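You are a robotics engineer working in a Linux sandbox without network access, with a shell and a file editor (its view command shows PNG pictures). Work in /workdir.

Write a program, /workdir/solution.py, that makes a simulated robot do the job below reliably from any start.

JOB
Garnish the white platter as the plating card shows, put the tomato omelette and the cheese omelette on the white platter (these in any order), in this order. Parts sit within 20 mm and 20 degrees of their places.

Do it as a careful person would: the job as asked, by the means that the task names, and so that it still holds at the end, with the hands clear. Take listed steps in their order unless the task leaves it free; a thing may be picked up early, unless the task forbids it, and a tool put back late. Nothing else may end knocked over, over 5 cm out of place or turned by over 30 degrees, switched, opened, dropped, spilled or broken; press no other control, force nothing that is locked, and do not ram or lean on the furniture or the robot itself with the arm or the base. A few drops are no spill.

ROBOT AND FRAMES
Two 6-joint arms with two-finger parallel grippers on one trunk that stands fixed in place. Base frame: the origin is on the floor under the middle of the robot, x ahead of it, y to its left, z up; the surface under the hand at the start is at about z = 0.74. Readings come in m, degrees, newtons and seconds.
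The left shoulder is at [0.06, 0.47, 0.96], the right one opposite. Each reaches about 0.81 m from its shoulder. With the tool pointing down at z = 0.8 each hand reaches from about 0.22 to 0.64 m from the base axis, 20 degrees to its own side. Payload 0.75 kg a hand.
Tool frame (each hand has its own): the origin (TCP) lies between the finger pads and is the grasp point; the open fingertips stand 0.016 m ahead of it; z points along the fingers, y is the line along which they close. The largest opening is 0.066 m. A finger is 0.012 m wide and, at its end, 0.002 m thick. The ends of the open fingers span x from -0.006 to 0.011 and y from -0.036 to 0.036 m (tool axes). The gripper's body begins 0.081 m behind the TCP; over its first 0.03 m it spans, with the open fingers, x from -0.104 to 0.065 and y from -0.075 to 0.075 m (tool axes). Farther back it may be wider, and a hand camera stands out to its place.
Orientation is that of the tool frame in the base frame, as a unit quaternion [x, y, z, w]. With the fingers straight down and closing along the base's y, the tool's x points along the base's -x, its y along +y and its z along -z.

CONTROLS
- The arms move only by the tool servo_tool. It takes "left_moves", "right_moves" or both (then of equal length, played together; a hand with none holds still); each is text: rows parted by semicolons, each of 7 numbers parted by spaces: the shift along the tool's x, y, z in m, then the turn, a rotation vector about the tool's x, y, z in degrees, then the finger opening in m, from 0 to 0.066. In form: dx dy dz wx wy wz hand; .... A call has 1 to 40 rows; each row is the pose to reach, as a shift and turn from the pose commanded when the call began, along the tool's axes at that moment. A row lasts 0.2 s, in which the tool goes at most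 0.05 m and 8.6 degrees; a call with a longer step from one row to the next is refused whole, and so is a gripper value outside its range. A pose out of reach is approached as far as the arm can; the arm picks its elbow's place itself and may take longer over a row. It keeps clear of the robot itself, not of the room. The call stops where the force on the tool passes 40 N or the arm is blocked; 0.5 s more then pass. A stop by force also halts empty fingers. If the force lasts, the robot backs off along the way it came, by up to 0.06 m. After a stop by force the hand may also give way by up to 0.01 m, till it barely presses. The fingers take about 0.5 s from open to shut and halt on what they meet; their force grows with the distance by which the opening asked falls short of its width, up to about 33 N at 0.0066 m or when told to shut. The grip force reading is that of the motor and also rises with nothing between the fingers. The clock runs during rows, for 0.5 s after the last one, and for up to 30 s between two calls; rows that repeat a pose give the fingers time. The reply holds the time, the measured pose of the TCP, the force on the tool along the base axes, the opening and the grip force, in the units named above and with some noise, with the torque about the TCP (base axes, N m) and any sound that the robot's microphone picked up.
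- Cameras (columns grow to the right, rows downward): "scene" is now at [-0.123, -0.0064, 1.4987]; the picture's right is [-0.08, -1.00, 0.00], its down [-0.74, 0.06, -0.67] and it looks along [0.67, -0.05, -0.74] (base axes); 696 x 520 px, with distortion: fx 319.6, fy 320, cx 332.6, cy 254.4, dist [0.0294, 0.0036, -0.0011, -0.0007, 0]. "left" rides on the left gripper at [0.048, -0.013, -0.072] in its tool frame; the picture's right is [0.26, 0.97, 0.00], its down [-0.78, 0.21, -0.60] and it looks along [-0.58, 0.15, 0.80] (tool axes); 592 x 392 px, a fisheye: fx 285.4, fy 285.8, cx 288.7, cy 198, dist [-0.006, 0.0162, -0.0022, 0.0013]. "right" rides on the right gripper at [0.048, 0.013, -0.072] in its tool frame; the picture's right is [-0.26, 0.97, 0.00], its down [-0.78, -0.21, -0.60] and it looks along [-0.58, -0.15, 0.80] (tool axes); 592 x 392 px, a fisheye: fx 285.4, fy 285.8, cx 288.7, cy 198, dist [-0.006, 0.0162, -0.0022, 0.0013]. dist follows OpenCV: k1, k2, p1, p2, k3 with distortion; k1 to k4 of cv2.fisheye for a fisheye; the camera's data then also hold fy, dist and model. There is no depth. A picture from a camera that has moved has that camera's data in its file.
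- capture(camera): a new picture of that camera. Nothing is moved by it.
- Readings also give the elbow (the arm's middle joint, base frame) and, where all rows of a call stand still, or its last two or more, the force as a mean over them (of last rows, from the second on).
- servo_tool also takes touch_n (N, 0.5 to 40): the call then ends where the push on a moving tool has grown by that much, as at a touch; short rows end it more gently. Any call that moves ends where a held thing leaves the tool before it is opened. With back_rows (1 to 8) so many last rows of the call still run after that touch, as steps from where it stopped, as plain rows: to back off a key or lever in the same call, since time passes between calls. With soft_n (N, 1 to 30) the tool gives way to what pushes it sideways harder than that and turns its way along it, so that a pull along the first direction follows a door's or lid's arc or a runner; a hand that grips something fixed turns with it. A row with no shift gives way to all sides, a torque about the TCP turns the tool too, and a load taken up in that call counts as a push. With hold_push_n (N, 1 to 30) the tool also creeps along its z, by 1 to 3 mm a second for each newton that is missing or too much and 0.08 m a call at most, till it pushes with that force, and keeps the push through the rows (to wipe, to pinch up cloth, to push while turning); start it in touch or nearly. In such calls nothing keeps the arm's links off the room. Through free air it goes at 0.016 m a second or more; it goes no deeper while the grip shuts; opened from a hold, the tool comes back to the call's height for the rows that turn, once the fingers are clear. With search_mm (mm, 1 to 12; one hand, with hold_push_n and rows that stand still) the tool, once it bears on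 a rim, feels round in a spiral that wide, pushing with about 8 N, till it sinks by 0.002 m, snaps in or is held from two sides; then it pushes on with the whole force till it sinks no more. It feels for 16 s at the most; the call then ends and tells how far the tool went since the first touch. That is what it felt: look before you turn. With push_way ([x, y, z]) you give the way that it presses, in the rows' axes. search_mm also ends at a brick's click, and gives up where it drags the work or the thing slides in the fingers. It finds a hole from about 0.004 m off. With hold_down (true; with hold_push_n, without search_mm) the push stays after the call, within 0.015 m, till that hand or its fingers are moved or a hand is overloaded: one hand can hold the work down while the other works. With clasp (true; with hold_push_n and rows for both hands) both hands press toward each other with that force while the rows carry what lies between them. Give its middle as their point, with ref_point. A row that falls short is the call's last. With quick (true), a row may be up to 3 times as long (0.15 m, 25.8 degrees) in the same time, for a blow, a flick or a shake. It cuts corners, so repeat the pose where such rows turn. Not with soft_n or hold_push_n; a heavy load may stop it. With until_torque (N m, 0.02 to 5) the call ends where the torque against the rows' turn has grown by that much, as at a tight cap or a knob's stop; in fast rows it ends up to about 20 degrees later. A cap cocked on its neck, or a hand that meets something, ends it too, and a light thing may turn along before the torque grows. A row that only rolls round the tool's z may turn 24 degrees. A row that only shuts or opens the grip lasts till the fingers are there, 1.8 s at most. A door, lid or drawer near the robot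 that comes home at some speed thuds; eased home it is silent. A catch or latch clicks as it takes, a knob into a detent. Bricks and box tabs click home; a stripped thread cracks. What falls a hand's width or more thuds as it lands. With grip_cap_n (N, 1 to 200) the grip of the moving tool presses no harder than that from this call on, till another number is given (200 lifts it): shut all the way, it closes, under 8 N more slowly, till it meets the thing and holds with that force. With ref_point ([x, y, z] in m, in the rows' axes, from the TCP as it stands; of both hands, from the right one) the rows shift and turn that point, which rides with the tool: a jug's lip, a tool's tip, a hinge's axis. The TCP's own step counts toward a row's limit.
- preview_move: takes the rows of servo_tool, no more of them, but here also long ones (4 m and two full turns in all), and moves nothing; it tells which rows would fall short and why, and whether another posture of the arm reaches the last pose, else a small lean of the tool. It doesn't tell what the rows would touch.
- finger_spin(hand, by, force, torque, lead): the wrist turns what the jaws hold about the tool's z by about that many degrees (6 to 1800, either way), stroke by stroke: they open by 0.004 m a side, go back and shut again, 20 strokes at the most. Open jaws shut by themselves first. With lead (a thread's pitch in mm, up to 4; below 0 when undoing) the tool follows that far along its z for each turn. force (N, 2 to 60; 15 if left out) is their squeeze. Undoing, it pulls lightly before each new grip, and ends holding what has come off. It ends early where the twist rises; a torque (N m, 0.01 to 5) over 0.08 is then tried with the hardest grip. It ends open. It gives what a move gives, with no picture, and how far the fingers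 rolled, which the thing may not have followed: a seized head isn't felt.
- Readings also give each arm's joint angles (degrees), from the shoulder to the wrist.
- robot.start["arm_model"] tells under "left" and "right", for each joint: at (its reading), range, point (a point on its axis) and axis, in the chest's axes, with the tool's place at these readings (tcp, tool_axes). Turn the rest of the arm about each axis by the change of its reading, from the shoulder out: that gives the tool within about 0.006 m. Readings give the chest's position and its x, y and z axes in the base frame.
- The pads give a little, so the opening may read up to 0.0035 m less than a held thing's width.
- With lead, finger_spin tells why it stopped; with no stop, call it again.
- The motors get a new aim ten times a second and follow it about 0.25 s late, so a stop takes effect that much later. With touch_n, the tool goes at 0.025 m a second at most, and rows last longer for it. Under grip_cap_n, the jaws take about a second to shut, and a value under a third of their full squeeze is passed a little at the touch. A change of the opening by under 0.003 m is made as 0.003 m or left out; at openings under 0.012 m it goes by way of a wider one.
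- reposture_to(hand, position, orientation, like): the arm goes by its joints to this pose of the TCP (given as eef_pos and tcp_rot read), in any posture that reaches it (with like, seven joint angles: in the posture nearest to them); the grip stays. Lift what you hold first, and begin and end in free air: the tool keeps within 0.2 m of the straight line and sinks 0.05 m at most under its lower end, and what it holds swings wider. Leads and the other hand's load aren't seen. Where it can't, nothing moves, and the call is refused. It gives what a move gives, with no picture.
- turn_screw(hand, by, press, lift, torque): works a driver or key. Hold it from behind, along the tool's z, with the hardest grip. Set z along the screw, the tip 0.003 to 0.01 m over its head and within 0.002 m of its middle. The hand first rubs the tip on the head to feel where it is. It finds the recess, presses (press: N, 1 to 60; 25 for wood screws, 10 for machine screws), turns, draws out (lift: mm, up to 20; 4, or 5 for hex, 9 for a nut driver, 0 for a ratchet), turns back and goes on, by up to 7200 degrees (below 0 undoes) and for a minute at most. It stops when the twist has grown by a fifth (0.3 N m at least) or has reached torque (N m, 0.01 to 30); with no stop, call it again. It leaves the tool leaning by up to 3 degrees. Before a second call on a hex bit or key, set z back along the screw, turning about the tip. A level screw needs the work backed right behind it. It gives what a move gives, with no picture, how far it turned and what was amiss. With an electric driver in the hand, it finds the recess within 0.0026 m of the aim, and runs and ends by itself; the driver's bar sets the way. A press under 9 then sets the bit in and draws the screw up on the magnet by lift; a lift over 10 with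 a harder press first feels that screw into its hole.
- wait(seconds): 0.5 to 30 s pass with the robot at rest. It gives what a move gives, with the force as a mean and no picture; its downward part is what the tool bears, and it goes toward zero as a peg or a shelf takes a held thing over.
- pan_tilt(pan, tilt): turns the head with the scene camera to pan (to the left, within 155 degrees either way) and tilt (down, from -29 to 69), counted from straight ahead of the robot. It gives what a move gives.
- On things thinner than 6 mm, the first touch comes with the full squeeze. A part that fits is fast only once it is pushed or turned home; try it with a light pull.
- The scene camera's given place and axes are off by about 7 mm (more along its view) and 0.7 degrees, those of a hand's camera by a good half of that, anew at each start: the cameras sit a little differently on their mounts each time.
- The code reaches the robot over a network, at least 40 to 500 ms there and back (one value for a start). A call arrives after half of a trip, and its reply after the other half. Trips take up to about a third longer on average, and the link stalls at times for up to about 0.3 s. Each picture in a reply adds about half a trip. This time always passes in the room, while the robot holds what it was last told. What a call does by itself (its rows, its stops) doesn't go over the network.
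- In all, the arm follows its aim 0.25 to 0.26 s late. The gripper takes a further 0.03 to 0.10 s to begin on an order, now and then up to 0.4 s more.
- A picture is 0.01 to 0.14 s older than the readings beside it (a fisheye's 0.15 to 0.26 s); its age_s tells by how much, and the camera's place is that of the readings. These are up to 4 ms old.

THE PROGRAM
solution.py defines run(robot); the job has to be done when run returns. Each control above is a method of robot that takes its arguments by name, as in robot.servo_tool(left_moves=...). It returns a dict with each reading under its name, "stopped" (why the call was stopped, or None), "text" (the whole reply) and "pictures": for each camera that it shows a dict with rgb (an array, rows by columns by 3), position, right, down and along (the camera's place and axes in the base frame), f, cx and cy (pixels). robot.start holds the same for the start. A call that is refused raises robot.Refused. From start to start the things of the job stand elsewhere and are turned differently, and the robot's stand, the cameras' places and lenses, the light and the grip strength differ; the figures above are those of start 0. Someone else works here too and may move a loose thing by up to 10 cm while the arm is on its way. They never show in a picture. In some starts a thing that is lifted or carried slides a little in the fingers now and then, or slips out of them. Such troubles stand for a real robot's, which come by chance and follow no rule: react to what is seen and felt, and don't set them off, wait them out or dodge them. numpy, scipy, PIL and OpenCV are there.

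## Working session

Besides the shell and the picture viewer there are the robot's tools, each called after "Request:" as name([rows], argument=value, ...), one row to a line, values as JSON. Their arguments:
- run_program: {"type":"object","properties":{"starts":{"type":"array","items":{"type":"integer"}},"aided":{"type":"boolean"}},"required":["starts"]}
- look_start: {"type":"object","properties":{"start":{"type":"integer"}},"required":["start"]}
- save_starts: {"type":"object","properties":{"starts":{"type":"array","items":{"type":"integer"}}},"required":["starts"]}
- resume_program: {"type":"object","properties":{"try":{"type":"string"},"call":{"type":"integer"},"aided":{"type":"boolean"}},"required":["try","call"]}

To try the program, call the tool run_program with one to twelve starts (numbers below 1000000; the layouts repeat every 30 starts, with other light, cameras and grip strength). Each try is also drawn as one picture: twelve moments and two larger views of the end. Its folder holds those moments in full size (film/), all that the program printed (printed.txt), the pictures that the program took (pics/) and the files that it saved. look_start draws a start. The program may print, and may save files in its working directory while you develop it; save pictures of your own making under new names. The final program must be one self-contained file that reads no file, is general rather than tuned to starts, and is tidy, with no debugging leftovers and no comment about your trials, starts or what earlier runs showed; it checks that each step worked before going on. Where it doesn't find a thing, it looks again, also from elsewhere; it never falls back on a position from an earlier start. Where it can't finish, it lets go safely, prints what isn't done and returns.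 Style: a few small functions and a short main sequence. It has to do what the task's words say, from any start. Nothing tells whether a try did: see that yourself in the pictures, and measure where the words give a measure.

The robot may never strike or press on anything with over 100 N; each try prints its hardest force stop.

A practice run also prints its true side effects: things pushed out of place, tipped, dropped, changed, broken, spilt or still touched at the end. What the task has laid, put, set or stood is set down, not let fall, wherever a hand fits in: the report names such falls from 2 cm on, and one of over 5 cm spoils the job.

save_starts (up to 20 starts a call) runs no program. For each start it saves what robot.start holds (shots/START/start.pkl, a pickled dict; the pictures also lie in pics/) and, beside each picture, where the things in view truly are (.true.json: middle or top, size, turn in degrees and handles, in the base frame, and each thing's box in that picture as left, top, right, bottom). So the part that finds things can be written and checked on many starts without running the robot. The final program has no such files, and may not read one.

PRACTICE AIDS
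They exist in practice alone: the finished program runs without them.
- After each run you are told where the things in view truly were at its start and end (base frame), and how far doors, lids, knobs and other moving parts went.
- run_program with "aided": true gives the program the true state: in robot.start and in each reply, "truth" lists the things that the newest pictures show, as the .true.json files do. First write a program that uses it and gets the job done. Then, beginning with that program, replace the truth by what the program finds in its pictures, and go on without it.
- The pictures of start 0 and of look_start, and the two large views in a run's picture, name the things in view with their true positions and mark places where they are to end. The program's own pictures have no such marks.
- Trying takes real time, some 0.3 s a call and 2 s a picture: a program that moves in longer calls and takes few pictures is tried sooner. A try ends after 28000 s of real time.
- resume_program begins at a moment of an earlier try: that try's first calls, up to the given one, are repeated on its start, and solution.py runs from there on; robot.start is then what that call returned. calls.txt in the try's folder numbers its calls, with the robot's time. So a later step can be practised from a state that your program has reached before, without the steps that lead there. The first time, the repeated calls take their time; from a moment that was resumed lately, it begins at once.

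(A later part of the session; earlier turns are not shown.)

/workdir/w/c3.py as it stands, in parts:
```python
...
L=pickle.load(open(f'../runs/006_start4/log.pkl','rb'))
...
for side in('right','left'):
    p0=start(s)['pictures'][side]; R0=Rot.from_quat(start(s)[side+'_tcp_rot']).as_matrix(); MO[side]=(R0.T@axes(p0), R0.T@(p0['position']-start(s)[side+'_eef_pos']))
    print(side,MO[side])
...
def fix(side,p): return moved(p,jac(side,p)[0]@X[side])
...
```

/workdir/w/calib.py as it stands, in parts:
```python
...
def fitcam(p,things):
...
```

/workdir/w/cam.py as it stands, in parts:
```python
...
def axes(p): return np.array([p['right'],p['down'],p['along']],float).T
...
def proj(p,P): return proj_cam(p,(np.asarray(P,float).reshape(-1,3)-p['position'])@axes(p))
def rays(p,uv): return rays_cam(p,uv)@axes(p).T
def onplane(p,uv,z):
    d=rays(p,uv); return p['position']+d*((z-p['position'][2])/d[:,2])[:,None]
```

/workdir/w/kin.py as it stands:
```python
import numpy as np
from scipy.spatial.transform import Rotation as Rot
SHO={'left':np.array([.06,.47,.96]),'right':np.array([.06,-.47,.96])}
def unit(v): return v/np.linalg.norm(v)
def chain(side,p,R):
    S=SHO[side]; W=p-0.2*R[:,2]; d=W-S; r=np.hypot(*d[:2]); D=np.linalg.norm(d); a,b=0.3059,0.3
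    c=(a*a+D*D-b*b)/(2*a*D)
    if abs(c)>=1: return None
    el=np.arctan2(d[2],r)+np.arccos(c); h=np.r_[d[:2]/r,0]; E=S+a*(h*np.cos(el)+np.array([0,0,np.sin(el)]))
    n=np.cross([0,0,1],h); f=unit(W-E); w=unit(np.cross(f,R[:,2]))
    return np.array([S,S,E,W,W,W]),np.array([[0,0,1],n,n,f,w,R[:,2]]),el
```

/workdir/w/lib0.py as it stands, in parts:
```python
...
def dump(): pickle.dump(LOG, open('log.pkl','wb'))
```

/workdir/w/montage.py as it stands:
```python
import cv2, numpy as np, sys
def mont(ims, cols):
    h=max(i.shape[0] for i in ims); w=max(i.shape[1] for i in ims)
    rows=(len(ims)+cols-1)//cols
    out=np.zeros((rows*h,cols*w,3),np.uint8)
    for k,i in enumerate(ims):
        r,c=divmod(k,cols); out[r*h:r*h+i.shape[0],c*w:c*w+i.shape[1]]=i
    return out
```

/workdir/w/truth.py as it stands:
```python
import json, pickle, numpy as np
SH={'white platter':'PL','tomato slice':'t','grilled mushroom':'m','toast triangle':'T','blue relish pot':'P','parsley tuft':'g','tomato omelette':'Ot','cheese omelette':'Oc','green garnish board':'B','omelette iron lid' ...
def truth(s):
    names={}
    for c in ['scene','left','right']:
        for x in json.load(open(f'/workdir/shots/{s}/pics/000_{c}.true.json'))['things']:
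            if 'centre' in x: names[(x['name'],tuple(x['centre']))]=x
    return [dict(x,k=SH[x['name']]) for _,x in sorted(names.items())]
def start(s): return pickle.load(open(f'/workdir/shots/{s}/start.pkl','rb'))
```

View /workdir/w/m0.png

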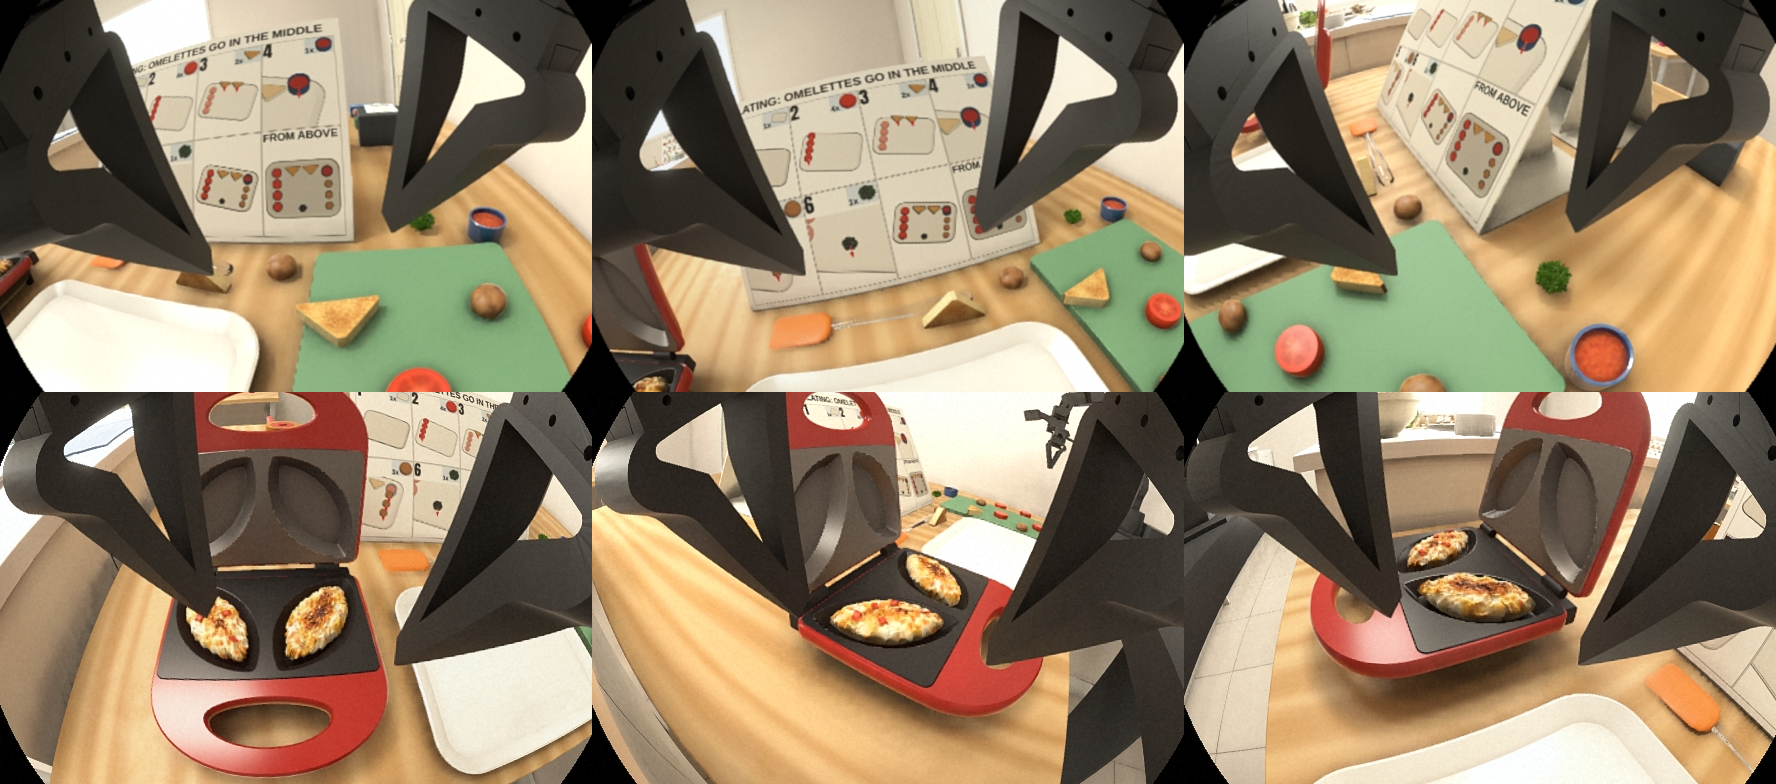

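```bash
cd /workdir/w; cat > c4.py <<'E'
from c3 import *
print('-----')
C=[r for r in L if r['tag']=='cal']
P=[fix(r['side'],r['pictures'][r['side']]) for r in C]
def tri(obs):
    A=np.zeros((3,3));b=np.zeros(3)
    for k,u,v in obs:
        d=rays(P[k],[[591-u,391-v]])[0]; M=np.eye(3)-np.outer(d,d); A+=M; b+=M@P[k]['position']
    return np.linalg.solve(A,b).round(3)
print('BR',tri([(3,353,241),(5,447,244),(7,296,233)]),'TR',tri([(3,353,19),(5,394,56)]),'BL',onplane(P[5],[[591-158,391-311]],.742))
print('base back',onplane(P[7],[[591-(1575-1184),391-190]],.742))
p=L[-1]['pictures']['scene']; q,res,n,uv=fitcam(p,T); print(res,n,q['position']-p['position'],Rot.from_matrix(axes(q)@axes(p).T).as_rotvec(degrees=True))
def ortho(p,z,x0,x1,y0,y1,res):
    v,u=np.meshgrid(np.arange(y1,y0,-res),np.arange(x1,x0,-res)); m=proj(p,np.stack([u,v,0*u+z],-1)).reshape(*u.shape,2).astype(np.float32)
    im=cv2.remap(p['rgb'][...,::-1],m,None,cv2.INTER_CUBIC).copy()
    for x in np.arange(np.ceil(x0*10)/10,x1,.1): r=int((x1-x)/res); im[min(r,len(im)-1),::3]=(255,0,0); cv2.putText(im,'%.1f'%x,(0,r),0,.4,(255,0,0))
    for y in np.arange(np.ceil(y0*10)/10,y1,.1): c=int((y1-y)/res); im[::3,min(c,im.shape[1]-1)]=(255,0,0); cv2.putText(im,'%.1f'%y,(c,10),0,.4,(255,0,0))
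    return im
a=ortho(q,.74,.1,.9,-.8,.6,.0013); b=ortho(q,.794,.25,.62,.05,.45,.0006); c=ortho(q,.833,0,.3,-.8,.6,.0013)
cv2.imwrite('m0.png',np.hstack([np.vstack([a,c]),np.vstack([b,np.zeros((len(a)+len(c)-len(b),b.shape[1],3),np.uint8)])]))
E
python3 c4.py | sed -n '/-----/,$p'
```

```text
-----
BR [ 0.644 -0.307  0.743] TR [ 0.831 -0.331  1.005] BL [[0.64512326 0.11545789 0.742     ]]
base back [[ 0.78434937 -0.30948911  0.742     ]]
0.2654450776058707 564 [ 0.00661248  0.00406908 -0.01127778] [-0.15367982  0.14612943 -0.7114927 ]
```

View /workdir/w/m0.png

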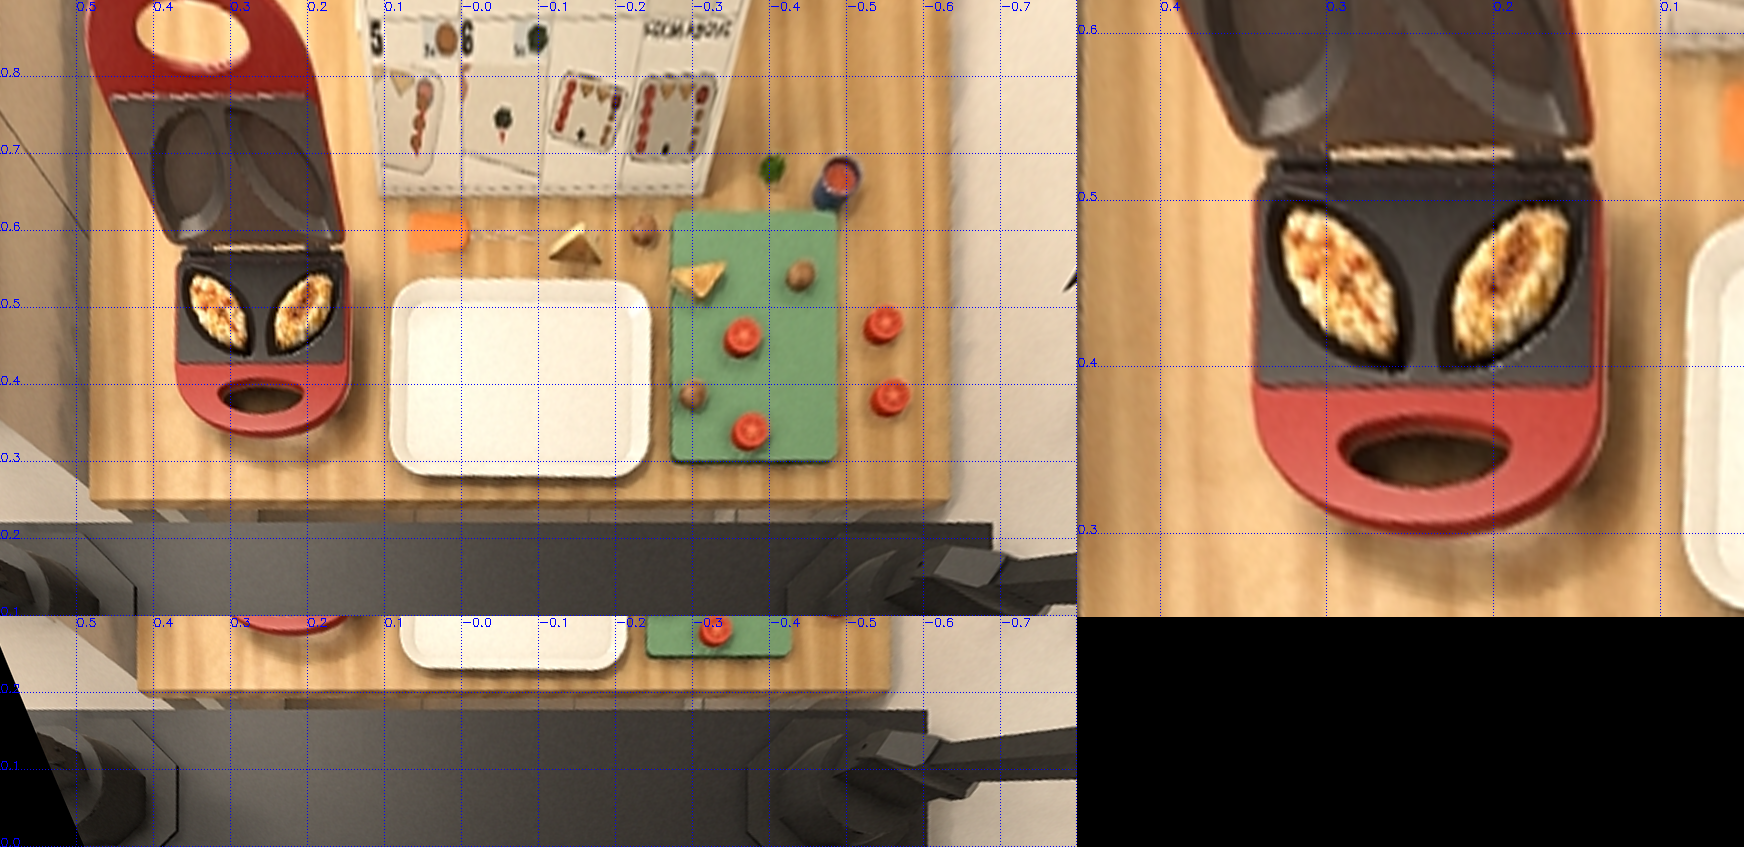

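```bash
cd /workdir/w; cat > c4.py <<'E'
from c3 import *
print('-----')
p=L[-1]['pictures']['scene']; q,res,n,uv=fitcam(p,T)
im=cv2.resize(p['rgb'][100:260,210:390,::-1],None,fx=5,fy=5,interpolation=cv2.INTER_CUBIC)
for lean,col in((15,(255,0,0)),):
    a=np.radians(lean); C=np.array([[.644,.114,.742],[.644,-.307,.742],[.644+.297*np.sin(a),-.307,.742+.297*np.cos(a)],[.644+.297*np.sin(a),.114,.742+.297*np.cos(a)]])
    for u in proj(q,C): cv2.circle(im,(int((u[0]-210+.5)*5),int((u[1]-100+.5)*5)),4,col,1)
cv2.imwrite('m0.png',im)
E
python3 c4.py | sed -n '/-----/,$p'
python3 - <<'E'
from truth import *
for s in (0,1,7,33):
    d=start(s); print({k:(v['f'],v['cx'],v['cy'],v['rgb'].shape, v['position'].round(3) if k=='scene' else '') for k,v in d['pictures'].items()}, d['chest position'])
import numpy as np
a=np.array([start(s)['left_eef_pos']+start(s)['right_eef_pos'] for s in range(40)]); print(a.min(0),a.max(0))
print(set(tuple(np.round(start(s)['right_tcp_rot'],1)) for s in range(40)),set(tuple(np.round(start(s)['left_tcp_rot'],1)) for s in range(40)))
a=np.array([start(s)['pictures']['scene']['f'] for s in range(40)]); print(a.min(),a.max(), set(start(s)['pictures']['right']['f'] for s in range(40)))
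E
```

```text
-----
{'scene': (319.6, 332.6, 254.4, (520, 696, 3), array([-0.123, -0.006,  1.499])), 'right': (285.4, 288.7, 198.0, (392, 592, 3), ''), 'left': (285.4, 288.7, 198.0, (392, 592, 3), '')} [-0.0001, -0.0, 0.9601]
{'scene': (291.0, 332.6, 254.4, (520, 696, 3), array([-0.136, -0.018,  1.477])), 'right': (285.4, 288.7, 198.0, (392, 592, 3), ''), 'left': (285.4, 288.7, 198.0, (392, 592, 3), '')} [-0.0, -0.0, 0.9601]
{'scene': (334.1, 332.6, 254.4, (520, 696, 3), array([-0.125, -0.019,  1.499])), 'right': (285.4, 288.7, 198.0, (392, 592, 3), ''), 'left': (285.4, 288.7, 198.0, (392, 592, 3), '')} [0.0001, 0.0, 0.9599]
{'scene': (290.6, 332.6, 254.4, (520, 696, 3), array([-0.134, -0.002,  1.484])), 'right': (285.4, 288.7, 198.0, (392, 592, 3), ''), 'left': (285.4, 288.7, 198.0, (392, 592, 3), '')} [0.0001, -0.0002, 0.9601]
[ 0.2783 -0.0014  0.9488  0.3125 -0.4153  0.9716] [ 0.3927  0.1394  1.0795  0.4732 -0.1652  1.0789]
{(np.float64(-0.0), np.float64(1.0), np.float64(-0.0), np.float64(-0.0))} {(np.float64(0.0), np.float64(1.0), np.float64(0.0), np.float64(-0.0))}
260.7 364.8 {285.4}
```

View /workdir/w/m0.png

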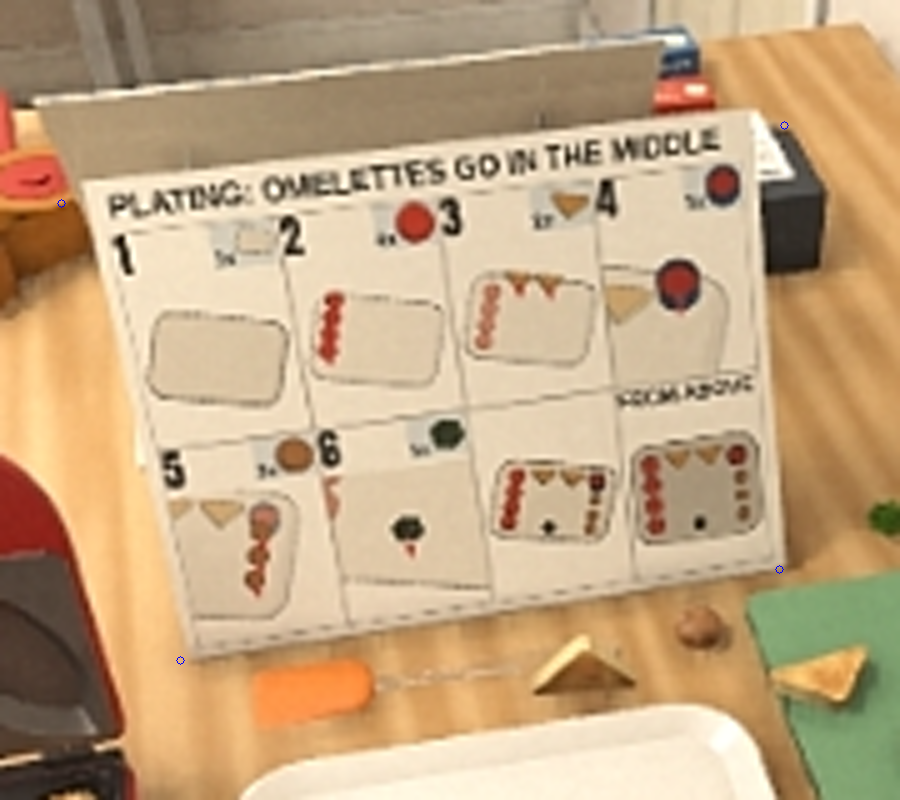

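```bash
cd /workdir/w; cat > c4.py <<'E'
from c3 import *
from scipy.optimize import least_squares
print('-----')
p=L[-1]['pictures']['scene']; q,res,n,uv=fitcam(p,T)
obs=np.array([(193,658),(787,568),(754,110),(80,183)])/5-.5+[210,100]
def corners(x):
    cx,cy,yaw,w,dx,dz=x; C=np.array([[0,w/2,0],[0,-w/2,0],[dx,-w/2,dz],[dx,w/2,dz]])
    return C@Rot.from_euler('z',yaw).as_matrix().T+[cx,cy,.741]
r=least_squares(lambda x:(proj(q,corners(x))-obs).ravel(),[.644,-.1,0,.42,.1,.28]); print(r.x,np.degrees(np.arctan2(r.x[4],r.x[5])),np.hypot(*r.x[4:]),r.fun.round(1))
E
python3 c4.py | sed -n '/-----/,$p'
```

```text
-----
[ 0.64542277 -0.10228914  0.00736523  0.42031026  0.14656097  0.26169118] 29.251144821324445 0.29993731134605467 [-0.5  0.4 -0.3 -0.3  0.2 -0.1  0.5 -0. ]
```

```bash
cd /workdir; df -h . | tail -1; mkdir -p w/src; cat > w/src/a_geometry.py <<'E'
"""Garnish the white platter as the plating card shows, then put both omelettes in its middle.

Poses are 4x4 matrices in the base frame; lengths are in metres and angles in degrees.
"""
from dataclasses import dataclass
from itertools import product

import cv2
import numpy as np
from scipy.ndimage import map_coordinates
from scipy.spatial.transform import Rotation

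TABLE = 0.74
OPEN = 0.066


class Trouble(Exception):
    """A step that cannot be finished."""


# ---------------------------------------------------------------- geometry

def pose(position=(0, 0, 0), rotation=np.eye(3)):
    position, rotation = np.asarray(position, float), np.asarray(rotation, float)
    result = np.zeros(np.broadcast_shapes(position.shape[:-1], rotation.shape[:-2]) + (4, 4))
    result[..., :3, :3], result[..., :3, 3], result[..., 3, 3] = rotation, position, 1
    return result


def turn(yaw=0, lean=0, roll=0):
    """Turn about z; then lean so that a downward finger points ahead; then roll about x."""
    angles = np.stack(np.broadcast_arrays(yaw, -np.asarray(lean), roll), -1)
    return pose(rotation=Rotation.from_euler("ZYX", angles, degrees=True).as_matrix())


def angles_of(frame):
    return Rotation.from_matrix(frame[..., :3, :3]).as_euler("ZYX", degrees=True) * [1, -1, 1]


def nudge(values):
    """The pose given by a shift and a rotation vector."""
    return pose(values[:3], cv2.Rodrigues(np.radians(values[3:6]))[0])


def apply(frame, points):
    return np.asarray(points) @ np.swapaxes(frame[..., :3, :3], -1, -2) + frame[..., None, :3, 3]


def lifted(frame, height):
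    return pose((0, 0, height)) @ frame


def length(vectors):
    return np.linalg.norm(vectors, axis=-1)


def unit(vectors):
    return vectors / (length(vectors)[..., None] + 1e-12)


def wrap(angle, period=360):
    return (angle + period / 2) % period - period / 2


def ring(radius, z, count=24):
    angle = np.linspace(0, 2 * np.pi, count, endpoint=False)
    return np.c_[radius * np.cos(angle), radius * np.sin(angle), np.full(count, z)]


def rounded(size_x, size_y, radius, z):
    arc = ring(radius, z, 32)
    return np.concatenate([arc[np.arange(8 * k, 8 * k + 9) % 32] + [x * (size_x / 2 - radius), y * (size_y / 2 - radius), 0]
                           for k, (x, y) in enumerate([(1, 1), (-1, 1), (-1, -1), (1, -1)])])


def block(xs, ys, zs):
    return np.array(list(product(xs, ys, zs)), float)


def along(loop, count):
    """Evenly spaced points on a closed polygon."""
    loop = np.vstack([loop, loop[:1]])
    way = np.r_[0, np.cumsum(length(np.diff(loop, axis=0)))]
    steps = (np.arange(count) + 0.5) * way[-1] / count
    return np.stack([np.interp(steps, way, column) for column in loop.T], 1)

E
cat > w/src/b_things.py <<'E'

# ---------------------------------------------------------------- shapes

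PLATTER = rounded(0.251, 0.331, 0.045, 0.0165)
BOARD = np.vstack([rounded(0.32, 0.21, 0.012, z) for z in (0.001, 0.012)])
CARD = np.array([[0, 0.21, 0.002], [0, -0.21, 0.002], [0.147, -0.21, 0.262], [0.147, 0.21, 0.262]])

# A finger, with y counted outward from the fingertip's inner face.
FINGER = np.vstack([block((-0.005, 0.007), (0, 0.003), [0.016]), block((-0.021, 0.030), (0.002, 0.020), [-0.035]),
                    block((-0.028, 0.030), (0.004, 0.028), [-0.060]), block((-0.028, 0.020), (0.004, 0.028), [-0.075])])
DOWN = pose(rotation=np.diag([-1, 1, -1]))

E
cat > w/src/c_view.py <<'E'

# ---------------------------------------------------------------- pictures

def camera_pose(picture):
    axes = np.column_stack([picture["right"], picture["down"], picture["along"]])
    return pose(picture["position"], Rotation.from_matrix(axes).as_matrix())


def sample(image, pixels, outside=0):
    """The image's values at an array of pixel positions."""
    flat = np.asarray(pixels, np.float32).reshape(-1, 2)
    padded = np.resize(flat, (len(flat) // 1000 + 1, 1000, 2))
    values = cv2.remap(image, padded, None, cv2.INTER_LINEAR, borderValue=(outside,) * 4)
    return values.reshape(-1, *image.shape[2:])[:len(flat)].reshape(pixels.shape[:-1] + image.shape[2:])


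class View:
    """A picture as log brightness, redness and yellowness, with the pose of its camera."""

    def __init__(self, picture, hand=None):
        self.lens, self.hand, self.given = picture, hand, camera_pose(picture)
        self.frame = hand.true_camera(self.given) if hand else self.given
        red, green, blue = cv2.split(np.log(cv2.GaussianBlur(picture["rgb"].astype(np.float32), (0, 0), 0.8) + 10))
        self.colour = cv2.merge([(red + green + blue) / 3, red - green, green - blue])
        self.clear = np.ones(red.shape, np.float32)
        if hand:
            self.hide_fingers()

    def hide_fingers(self):
        self.clear[:] = 0
        cv2.circle(self.clear, (int(self.lens["cx"]), int(self.lens["cy"])), 285, 1, -1)
        for side in (-1, 1):
            finger = (FINGER + [0, self.hand.opening / 2, 0]) * [1, side, 1]
            edges = np.linspace(finger[:, None], finger[None], 6).reshape(-1, 3)
            pixels = self.pixels(apply(np.linalg.inv(self.hand.mount @ nudge(self.hand.errors[:6])), edges))
            cv2.fillConvexPoly(self.clear, cv2.convexHull(pixels.astype(np.int32)), 0)
        self.clear = cv2.erode(self.clear, np.ones((11, 11)))

    def pixels(self, points):
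        """Project points given in the camera's frame."""
        lens, k = self.lens, self.lens["dist"]
        x, y, z = np.moveaxis(points, -1, 0)
        if lens["model"] == "fisheye":
            radius = np.hypot(x, y) + 1e-12
            angle = np.minimum(np.arctan2(radius, z), 1.4)
            scale = angle * np.polyval([*k[::-1], 1], angle ** 2) / radius
            x, y = x * scale, y * scale
        else:
            x, y = x / np.maximum(z, 1e-3), y / np.maximum(z, 1e-3)
            square = x * x + y * y
            scale = np.polyval([k[4], k[1], k[0], 1], square) + 2 * k[2] * y + 2 * k[3] * x
            x, y = x * scale + k[3] * square, y * scale + k[2] * square
        return np.stack([x * lens["f"] + lens["cx"], y * lens["fy"] + lens["cy"]], -1)

    def project(self, points):
        return self.pixels(apply(np.linalg.inv(self.frame), points))

    def look_up(self, pixels):
        """The colours at these pixels, and whether each is in clear view."""
        return sample(self.colour, pixels), sample(self.clear, pixels) > 0.99


def silhouette(shape, eye):
    """The corners of a convex shape's outline, clockwise as seen from the eye."""
    rays = shape - eye
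    ahead = unit(unit(rays).mean(0))
    across = unit(np.cross(ahead, [0.6, 0.8, 0]))
    flat = rays @ np.c_[across, np.cross(ahead, across)] / np.maximum(rays @ ahead, 1e-3)[:, None]
    return shape[cv2.convexHull(flat.astype(np.float32), returnPoints=False)[:, 0]]


def outward(pixels):
    tangent = unit(np.roll(pixels, -1, -2) - np.roll(pixels, 1, -2))
    return np.stack([tangent[..., 1], -tangent[..., 0]], -1)


def find_edges(view, pixels, normals, reach, contrast=None):
    """The strongest edge across each outline point, and how far it can be trusted.

    With a contrast (colour weights), only an outward drop of that colour counts."""
    steps = np.arange(-reach - 1, reach + 1.1, 0.5)
    colours, clear = view.look_up(pixels[:, None] + steps[:, None] * normals[:, None])
    drop = colours[:, :-4] - colours[:, 4:]
    strength = length(drop * [1, 2, 2]) if contrast is None else drop @ contrast
    strength = strength * (clear[:, :-4] & clear[:, 4:])
    best = (strength * (1 - 0.5 * (steps[2:-2] / reach) ** 2))[:, 1:-1].argmax(1) + 1
    before, peak, after = np.take_along_axis(strength, best[:, None] + [-1, 0, 1], 1).T
    fine = np.clip((after - before) / (2 * (2 * peak - before - after) + 1e-6), -1, 1)
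    trust = np.clip(peak / 0.1 - 0.3, 0, 1) * (before > 0) * (after > 0) * (peak >= np.maximum(before, after))
    return pixels + (steps[best + 2] + fine / 2)[:, None] * normals, trust


def align(sights, values, spread, reaches, mean=None):
    """Adjust values until outlines lie on the edges in the pictures.

    sights(values) lists (view, pose of a thing in that camera's frame, outline, contrast), where
    outline(eye) gives closed loops of points; spread tells how far values may stray from their mean."""
    mean = values if mean is None else mean
    for reach in reaches:
        matches = []
        for view, frame, outline, contrast in sights(values):
            loops = outline(np.linalg.inv(frame)[:3, 3])
            points, normals = np.vstack(loops), np.vstack([outward(view.pixels(apply(frame, loop))) for loop in loops])
            matches.append((points, normals, *find_edges(view, view.pixels(apply(frame, points)), normals, reach, contrast)))

        def misfit(trial):
            return np.concatenate([((view.pixels(apply(frame, points)) - edges) * normals).sum(1)
                                   for (view, frame, *_), (points, normals, edges, _) in zip(sights(trial), matches)])

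        now, trust = misfit(values), np.concatenate([match[3] for match in matches])
        slopes = np.stack([(misfit(values + 1e-3 * step) - now) / 1e-3 for step in np.diag(spread)], 1)
        step = np.zeros(len(values))
        for width in np.geomspace(reach, reach / 5, 6):
            weighted = slopes.T * trust / (1 + ((now + slopes @ step) / width) ** 2) ** 2 / (reach / 2) ** 2
            step = -np.linalg.solve(weighted @ slopes + np.eye(len(values)), weighted @ now + (values - mean) / spread)
        values = values + step * spread
    return values

E
cat > w/src/d_hand.py <<'E'

# ---------------------------------------------------------------- arms

UPPER_ARM, FOREARM, WRIST = 0.3059, 0.3, 0.2
# Expected errors: camera mount (shift, turn), six joint zeros, sag of shoulder and elbow (degrees per metre).
ARM_SPREAD = np.array([0.003] * 3 + [0.4] * 3 + [1, 1.5, 1.5, 3, 3, 3] + [2, 2])


class Hand:
    """One arm. Its poses are true ones: it corrects its motors' readings by its own errors."""

    def __init__(self, robot, side):
        self.robot, self.side = robot, side
        self.shoulder = np.add(robot.start["chest position"], robot.start["arm_model"][side]["point"][1])
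        self.facing = 25 if side == "right" else -35
        self.errors = np.zeros(len(ARM_SPREAD))
        self.read(robot.start)
        self.aim, self.grip = self.reading, OPEN
        self.mount = np.linalg.inv(self.reading) @ camera_pose(robot.start["pictures"][side])

    def read(self, reply):
        self.reading = pose(reply[self.side + "_eef_pos"], Rotation.from_quat(reply[self.side + "_tcp_rot"]).as_matrix())
        self.opening = reply[self.side + "_opening"]

    def posture(self, tool):
        """Wrist, elbow and the upper arm's rise for tool poses."""
        wrist = tool[..., :3, 3] - WRIST * tool[..., :3, 2]
        span = wrist - self.shoulder
        cosine = (UPPER_ARM ** 2 + length(span) ** 2 - FOREARM ** 2) / (2 * UPPER_ARM * length(span))
        rise = (np.arcsin(unit(span)[..., 2]) + np.arccos(np.clip(cosine, -1, 1)))[..., None]
        elbow = self.shoulder + UPPER_ARM * (unit(span * [1, 1, 0]) * np.cos(rise) + np.sin(rise) * [0, 0, 1])
        return wrist, elbow, np.degrees(rise[..., 0])

    def reaches(self, tool):
        wrist, elbow, rise = self.posture(tool)
        span = length(wrist - self.shoulder)
        bend = np.degrees(np.arccos((unit(wrist - elbow) * tool[..., :3, 2]).sum(-1)))
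        twist = wrap(angles_of(tool @ DOWN)[..., 0] - self.facing)
        return (0.18 < span) & (span < 0.6) & (rise > 10.5 - self.errors[7]) & (25 < bend) & (bend < 118) & (abs(twist) < 125)

    def true_tool(self, reading, errors=None):
        errors = self.errors if errors is None else errors
        wrist, elbow, _ = self.posture(reading)
        hinge = unit(np.cross([0, 0, 1], wrist - self.shoulder))
        forearm, tool = unit(wrist - elbow), reading[:3, 2]
        points = [self.shoulder, self.shoulder, elbow, wrist, wrist, wrist]
        axes = [np.array([0, 0, 1]), hinge, hinge, forearm, unit(np.cross(forearm, tool)), tool]
        levers = (wrist + 0.08 * tool - np.array([self.shoulder, elbow])) @ np.cross(hinge, [0, 0, 1])
        angles = errors[6:12] + np.r_[0, errors[12:14] * (levers - [0.4, 0.25]), 0, 0, 0]
        for point, axis, angle in reversed(list(zip(points, axes, angles))):
            reading = nudge(np.r_[point, axis * angle]) @ pose(-point) @ reading
        return reading

    def true_camera(self, given, errors=None):
        errors = self.errors if errors is None else errors
        return self.true_tool(given @ np.linalg.inv(self.mount), errors) @ self.mount @ nudge(errors[:6])

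    def reading_for(self, tool):
        reading = tool
        for _ in range(4):
            reading = reading @ np.linalg.inv(self.true_tool(reading)) @ tool
        return reading

    @property
    def tool(self):
        return self.true_tool(self.reading)

    def path(self, start, end, pace):
        """Poses from start to end, eased in and out; the wrist goes straight, so it stays within reach."""
        ends = np.array([start, end])
        angles = angles_of(ends @ DOWN)
        angles[:, 0] = wrap(angles[:, 0] - self.facing) + self.facing
        places = np.c_[self.posture(ends)[0][:, :2], ends[:, 2, 3]]
        need = max(length(places[1] - places[0]) / pace, length(angles[1] - angles[0]) / 7.5)
        for count in range(int(need) + 2, 100):
            speeds = np.minimum(np.minimum(np.arange(1, count + 1), np.arange(count, 0, -1)), 2)
            share = np.r_[0, np.cumsum(speeds)][:, None] / speeds.sum()
            poses = turn(*(angles[0] + share * (angles[1] - angles[0])).T) @ DOWN
            poses[:, :3, 3] = places[0] + share * (places[1] - places[0]) + WRIST * poses[:, :3, 2] * [1, 1, 0]
            if length(np.diff(poses[:, :3, 3], axis=0)).max() < pace and np.diff(share, axis=0).max() * need <= 1:
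                return list(poses[1:])

    def play(self, poses, **options):
        """Send motor poses as rows. Returns False if the arm was stopped."""
        for first in range(0, len(poses), 40):
            steps = np.linalg.inv(self.aim) @ np.array(poses[first:first + 40])
            rows = np.c_[steps[:, :3, 3], Rotation.from_matrix(steps[:, :3, :3]).as_rotvec(degrees=True)]
            text = "; ".join(" ".join(f"{value:.5f}" for value in [*row, self.grip]) for row in rows)
            reply = self.robot.servo_tool(**{self.side + "_moves": text}, **options)
            self.read(reply)
            self.aim = self.aim @ steps[-1]
            if reply["stopped"] or length(self.aim[:3, 3] - self.reading[:3, 3]) > 0.035:
                self.aim = self.reading
                return False
        return True

    def move(self, *targets, pace=0.04):
        poses = [self.aim]
        for target in targets:
            poses += self.path(poses[-1], self.reading_for(target), pace)
        return self.play(poses[1:] + poses[-1:])

    def look(self):
        return View(self.robot.capture(camera=self.side)["pictures"][self.side], self)

E
cat > w/dev_tail.py <<'E'

# ---- dev recorder
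import pickle as _pickle, traceback as _tb
class _Rec:
    def __init__(s, robot): s._r=robot; s.start=robot.start; s.Refused=robot.Refused; s.log=[]
    def __getattr__(s, name):
        def call(**kw):
            r=getattr(s._r,name)(**kw)
            c=dict(r); c['pictures']={k:{a:b for a,b in v.items() if a!='rgb'} for k,v in r.get('pictures',{}).items()}
            s.log.append((name,kw,c)); return r
        return call
NOTES=[]
_run=run
def run(robot):
    rec=_Rec(robot); globals()['REC']=rec
    try: _run(rec)
    except Exception: print(_tb.format_exc()[-1200:])
    finally:
        st=dict(robot.start); _pickle.dump((st,rec.log,NOTES),open('log.pkl','wb'))
E
cat > w/runlog.py <<'E'
import pickle,glob,cv2,os
def load(d):
    if not os.path.isdir(d): d='/workdir/runs/'+d
    st,log,notes=pickle.load(open(d+'/log.pkl','rb'))
    fs=[f for f in sorted(glob.glob(d+'/pics/*.png'),key=lambda f:int(os.path.basename(f).split('_')[0])) if not os.path.basename(f).startswith('000')]
    k=0
    for name,kw,r in log:
        for c,p in r['pictures'].items():
            assert c in fs[k],(c,fs[k]); p['rgb']=cv2.imread(fs[k])[...,::-1].copy(); k+=1
    return st,log,notes
class Fake:
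    def __init__(s,st): s.start=st
E
```

```text
/dev/vda        252G  1.7G   80G   2% /
```

```bash
cd /workdir; cat > w/src/e_calibrate.py <<'E'

# ---------------------------------------------------------------- the table's large things

WHITE, GREEN = np.array([1, -0.33, -0.67]), np.array([0, -1, 0.3])
LANDMARKS = {"platter": (PLATTER, WHITE), "board": (BOARD, GREEN), "card": (CARD, WHITE)}
CORNER, EXTENT = np.array([0.15, -0.70]), np.array([0.80, 1.25])


def table_grid(cell, z):
    """Points on a level plane over the work area; rows run along x."""
    rows, columns = np.indices(np.round(EXTENT / cell).astype(int))
    return np.dstack([CORNER[0] + rows * cell, CORNER[1] + columns * cell, np.full(rows.shape, z)])


def paint(image, points, cell, value, corner=CORNER):
    """Fill the convex hull of points, seen from above."""
    pixels = np.round((points[:, 1::-1] - corner[::-1]) / cell * 16).astype(np.int32)
    return cv2.fillConvexPoly(image, cv2.convexHull(pixels), value, shift=4)


def on_table(x, y, yaw):
    return pose((x, y, TABLE)) @ turn(yaw)


def find_patch(view, outline, contrast, yaws, x_from=0.0, cell=0.004):
    """Where a flat outline has the most of a colour inside it and the least around it."""
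    grid = table_grid(cell, TABLE + outline[:, 2].max())
    image = view.look_up(view.project(grid))[0] @ contrast
    image = np.maximum(image, np.median(image))
    allowed = (grid[..., 0] > x_from) & (grid[..., 1] > -0.55) & (grid[..., 1] < 0.35)
    found = []
    for yaw in yaws:
        inside = paint(np.zeros((129, 129)), apply(turn(yaw), outline), cell, 1, np.full(2, -64 * cell))
        around = cv2.dilate(inside, np.ones((7, 7))) - inside
        score = cv2.filter2D(image, -1, inside / inside.sum() - around / around.sum()) * allowed
        found.append((score.max(), *grid.reshape(-1, 3)[score.argmax(), :2], yaw))
    return max(found)[0], np.array(max(found)[1:])


def find_landmarks(view):
    """x, y and yaw of the platter, the board and the card in a scene picture, or None."""
    white, platter = find_patch(view, PLATTER, WHITE, range(-45, 46, 3))
    green, board = find_patch(view, BOARD, GREEN, range(-90, 90, 3))
    foot = block((0, 0.05), (-0.213, 0.213), [0.002])
    pale, card = find_patch(view, foot, WHITE, range(-20, 21, 2), platter[0] + 0.125)
    return np.array([platter, board, card]) if min(white, green, pale) > 0.08 else None


def landmark_sights(view, camera, places):
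    inverse = np.linalg.inv(camera)
    return [(view, inverse @ on_table(*place), lambda eye, shape=shape: [along(silhouette(shape, eye), 120)], contrast)
            for place, (shape, contrast) in zip(places, LANDMARKS.values())]

E
cd w; cat > build.sh <<'E'
#!/bin/bash
# build.sh [extra files...] -> core.py (importable) and ../solution.py
cd /workdir/w; cat src/*.py > core.py; cat core.py "$@" > ../solution.py
E
chmod +x build.sh; ./build.sh; python3 - <<'E'
from core import *
from truth import truth,start
from montage import *
import time
ims=[]
for s in range(40):
    v=View(start(s)['pictures']['scene']); T={x['k']:x for x in truth(s)}
    t=time.time(); white, platter = find_patch(v, PLATTER, WHITE, range(-45, 46, 3)); green, board = find_patch(v, BOARD, GREEN, range(-90, 90, 3))
    pale, card = find_patch(v, block((0, 0.05), (-0.213, 0.213), [0.002]), WHITE, range(-20, 21, 2), platter[0] + 0.125)
    print(s,np.round([white,green,pale],2),((platter[:2]-T['PL']['centre'][:2])*1e3).round(),wrap(platter[2]-T['PL']['yaw']-90,180),((board[:2]-T['B']['centre'][:2])*1e3).round() if 'B' in T else '',board[2],(card-[T['Oc']['centre'][0]-.455,0,0]).round(3),'%.1f'%(time.time()-t))
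E
```

```text
0 [0.7  0.28 0.21] [-17.  -1.] 1.0 [-25.   3.] 0.0 [ 0.626 -0.252  0.   ] 0.5
1 [0.64 0.31 0.24] [-1.  1.] -2.0 [-9. 11.] 0.0 [ 0.638 -0.052 -2.   ] 0.3
2 [0.69 0.29 0.26] [-13.   4.] 0.0 [-21.   7.] 0.0 [ 0.626 -0.168  0.   ] 0.3
3 [0.7  0.3  0.25] [ 2. 14.] 0.0 [-2. 17.] 0.0 [ 0.642 -0.096  2.   ] 0.4
4 [0.63 0.26 0.26] [8. 7.] 1.0  0.0 [ 0.662 -0.1    0.   ] 0.5
5 [0.69 0.28 0.26] [-10.   2.] 0.0 [-14.  10.] 3.0 [ 0.638 -0.088 -2.   ] 0.4
6 [0.7  0.32 0.21] [-1.  8.] -1.0 [-1. 15.] 0.0 [ 0.786 -0.18   0.   ] 0.3
7 [0.66 0.25 0.26] [17.  4.] 3.0 [16.  2.] -3.0 [ 0.674 -0.096  0.   ] 0.4
8 [0.7  0.28 0.3 ] [ 6. -1.] 0.0 [ 7. -1.] 0.0 [ 0.654 -0.104  0.   ] 0.4
9 [0.64 0.33 0.21] [ 22. -10.] 0.0 [19. -9.] 0.0 [ 0.67  -0.124  0.   ] 0.5
10 [0.74 0.3  0.25] [-7. -8.] -1.0 [-13.  -5.] 0.0 [ 0.634 -0.116  0.   ] 0.4
11 [0.66 0.3  0.24] [ 11. -11.] 0.0  -3.0 [ 0.654 -0.124  0.   ] 0.4
12 [0.57 0.28 0.18] [ 3. -2.] 1.0 [ 3. -1.] 0.0 [ 0.806 -0.232  4.   ] 0.5
13 [0.72 0.3  0.28] [5. 1.] 1.0 [-1. -1.] 0.0 [ 0.646 -0.112  2.   ] 0.5
14 [0.69 0.32 0.26] [-4. 14.] -2.0 [-9. 15.] 0.0 [ 0.638 -0.104  0.   ] 0.4
15 [0.72 0.31 0.28] [ 0. 15.] 0.0 [-5. 15.] 0.0 [ 0.646 -0.088  0.   ] 0.4
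16 [0.68 0.3  0.27] [-9.  0.] -1.0 [-13.  -1.] 0.0 [ 0.638 -0.052  2.   ] 0.4
17 [0.66 0.28 0.27] [6. 8.] 2.0 [ 3. 11.] 0.0 [ 0.654 -0.104  0.   ] 0.4
18 [0.67 0.25 0.28] [9. 4.] -1.0 [15. -1.] 0.0 [ 0.666 -0.104 -2.   ] 0.5
19 [0.72 0.3  0.25] [-4. 22.] 0.0 [-3. 27.] 0.0 [ 0.792 -0.156  4.   ] 0.4
20 [0.69 0.28 0.18] [-1.  6.] 0.0 [-1. 11.] 0.0 [ 0.798 -0.188  4.   ] 0.4
21 [0.69 0.33 0.26] [-9. 12.] 0.0 [-12.  20.] 0.0 [ 0.634 -0.088 -2.   ] 0.4
22 [0.69 0.33 0.25] [-1. -7.] -1.0  6.0 [ 0.642 -0.116  0.   ] 0.5
23 [0.68 0.31 0.25] [0. 2.] 0.0 [-5.  3.] 0.0 [ 0.642 -0.16   0.   ] 0.3
24 [0.7  0.27 0.21] [4. 8.] -1.0 [-5. 11.] 0.0 [ 0.646 -0.232  0.   ] 0.4
25 [0.71 0.28 0.26] [ 8. -2.] 1.0 [7. 3.] 0.0 [ 0.654 -0.112  0.   ] 0.4
26 [0.69 0.27 0.26] [ -6. -14.] 1.0 [ -5. -13.] 0.0 [ 0.638 -0.124  0.   ] 0.4
27 [0.7  0.28 0.3 ] [ 4. -6.] 0.0 [ 3. -9.] 0.0 [ 0.654 -0.14   0.   ] 0.4
28 [0.62 0.28 0.19] [ 14. -14.] -1.0 [  7. -13.] 0.0 [ 0.658 -0.272  0.   ] 0.4
29 [0.69 0.3  0.25] [9. 7.] 1.0 [5. 7.] 0.0 [ 0.656 -0.156  0.   ] 0.4
30 [0.68 0.23 0.2 ] [23. -1.] 1.0  0.0 [ 0.678 -0.172  2.   ] 0.4
31 [0.63 0.31 0.24] [  7. -12.] 1.0  0.0 [ 0.654 -0.096  0.   ] 0.5
32 [0.69 0.27 0.22] [3. 4.] 0.0 [3. 3.] 0.0 [ 0.65 -0.12  2.  ] 0.4
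33 [0.68 0.31 0.22] [-6. -6.] 0.0 [-10.  -3.] -3.0 [ 0.642 -0.112  0.   ] 0.3
34 [0.68 0.29 0.24] [ 0. -5.] 1.0  0.0 [ 0.646 -0.12   0.   ] 0.5
35 [0.69 0.26 0.21] [-6.  2.] 0.0  3.0 [ 0.79  -0.152  4.   ] 0.5
36 [0.61 0.28 0.24] [ 15. -12.] -1.0 [  7. -21.] -3.0 [ 0.666 -0.12   0.   ] 0.5
37 [0.69 0.27 0.18] [9. 4.] 0.0  -3.0 [ 0.806 -0.2    6.   ] 0.5
38 [0.74 0.31 0.25] [-10.  -9.] 0.0 [-13.  -5.] 0.0 [ 0.63  -0.116  2.   ] 0.5
39 [0.67 0.33 0.25] [ 2. 14.] 0.0 [-1. 19.] 0.0 [ 0.65  -0.096  0.   ] 0.4
```

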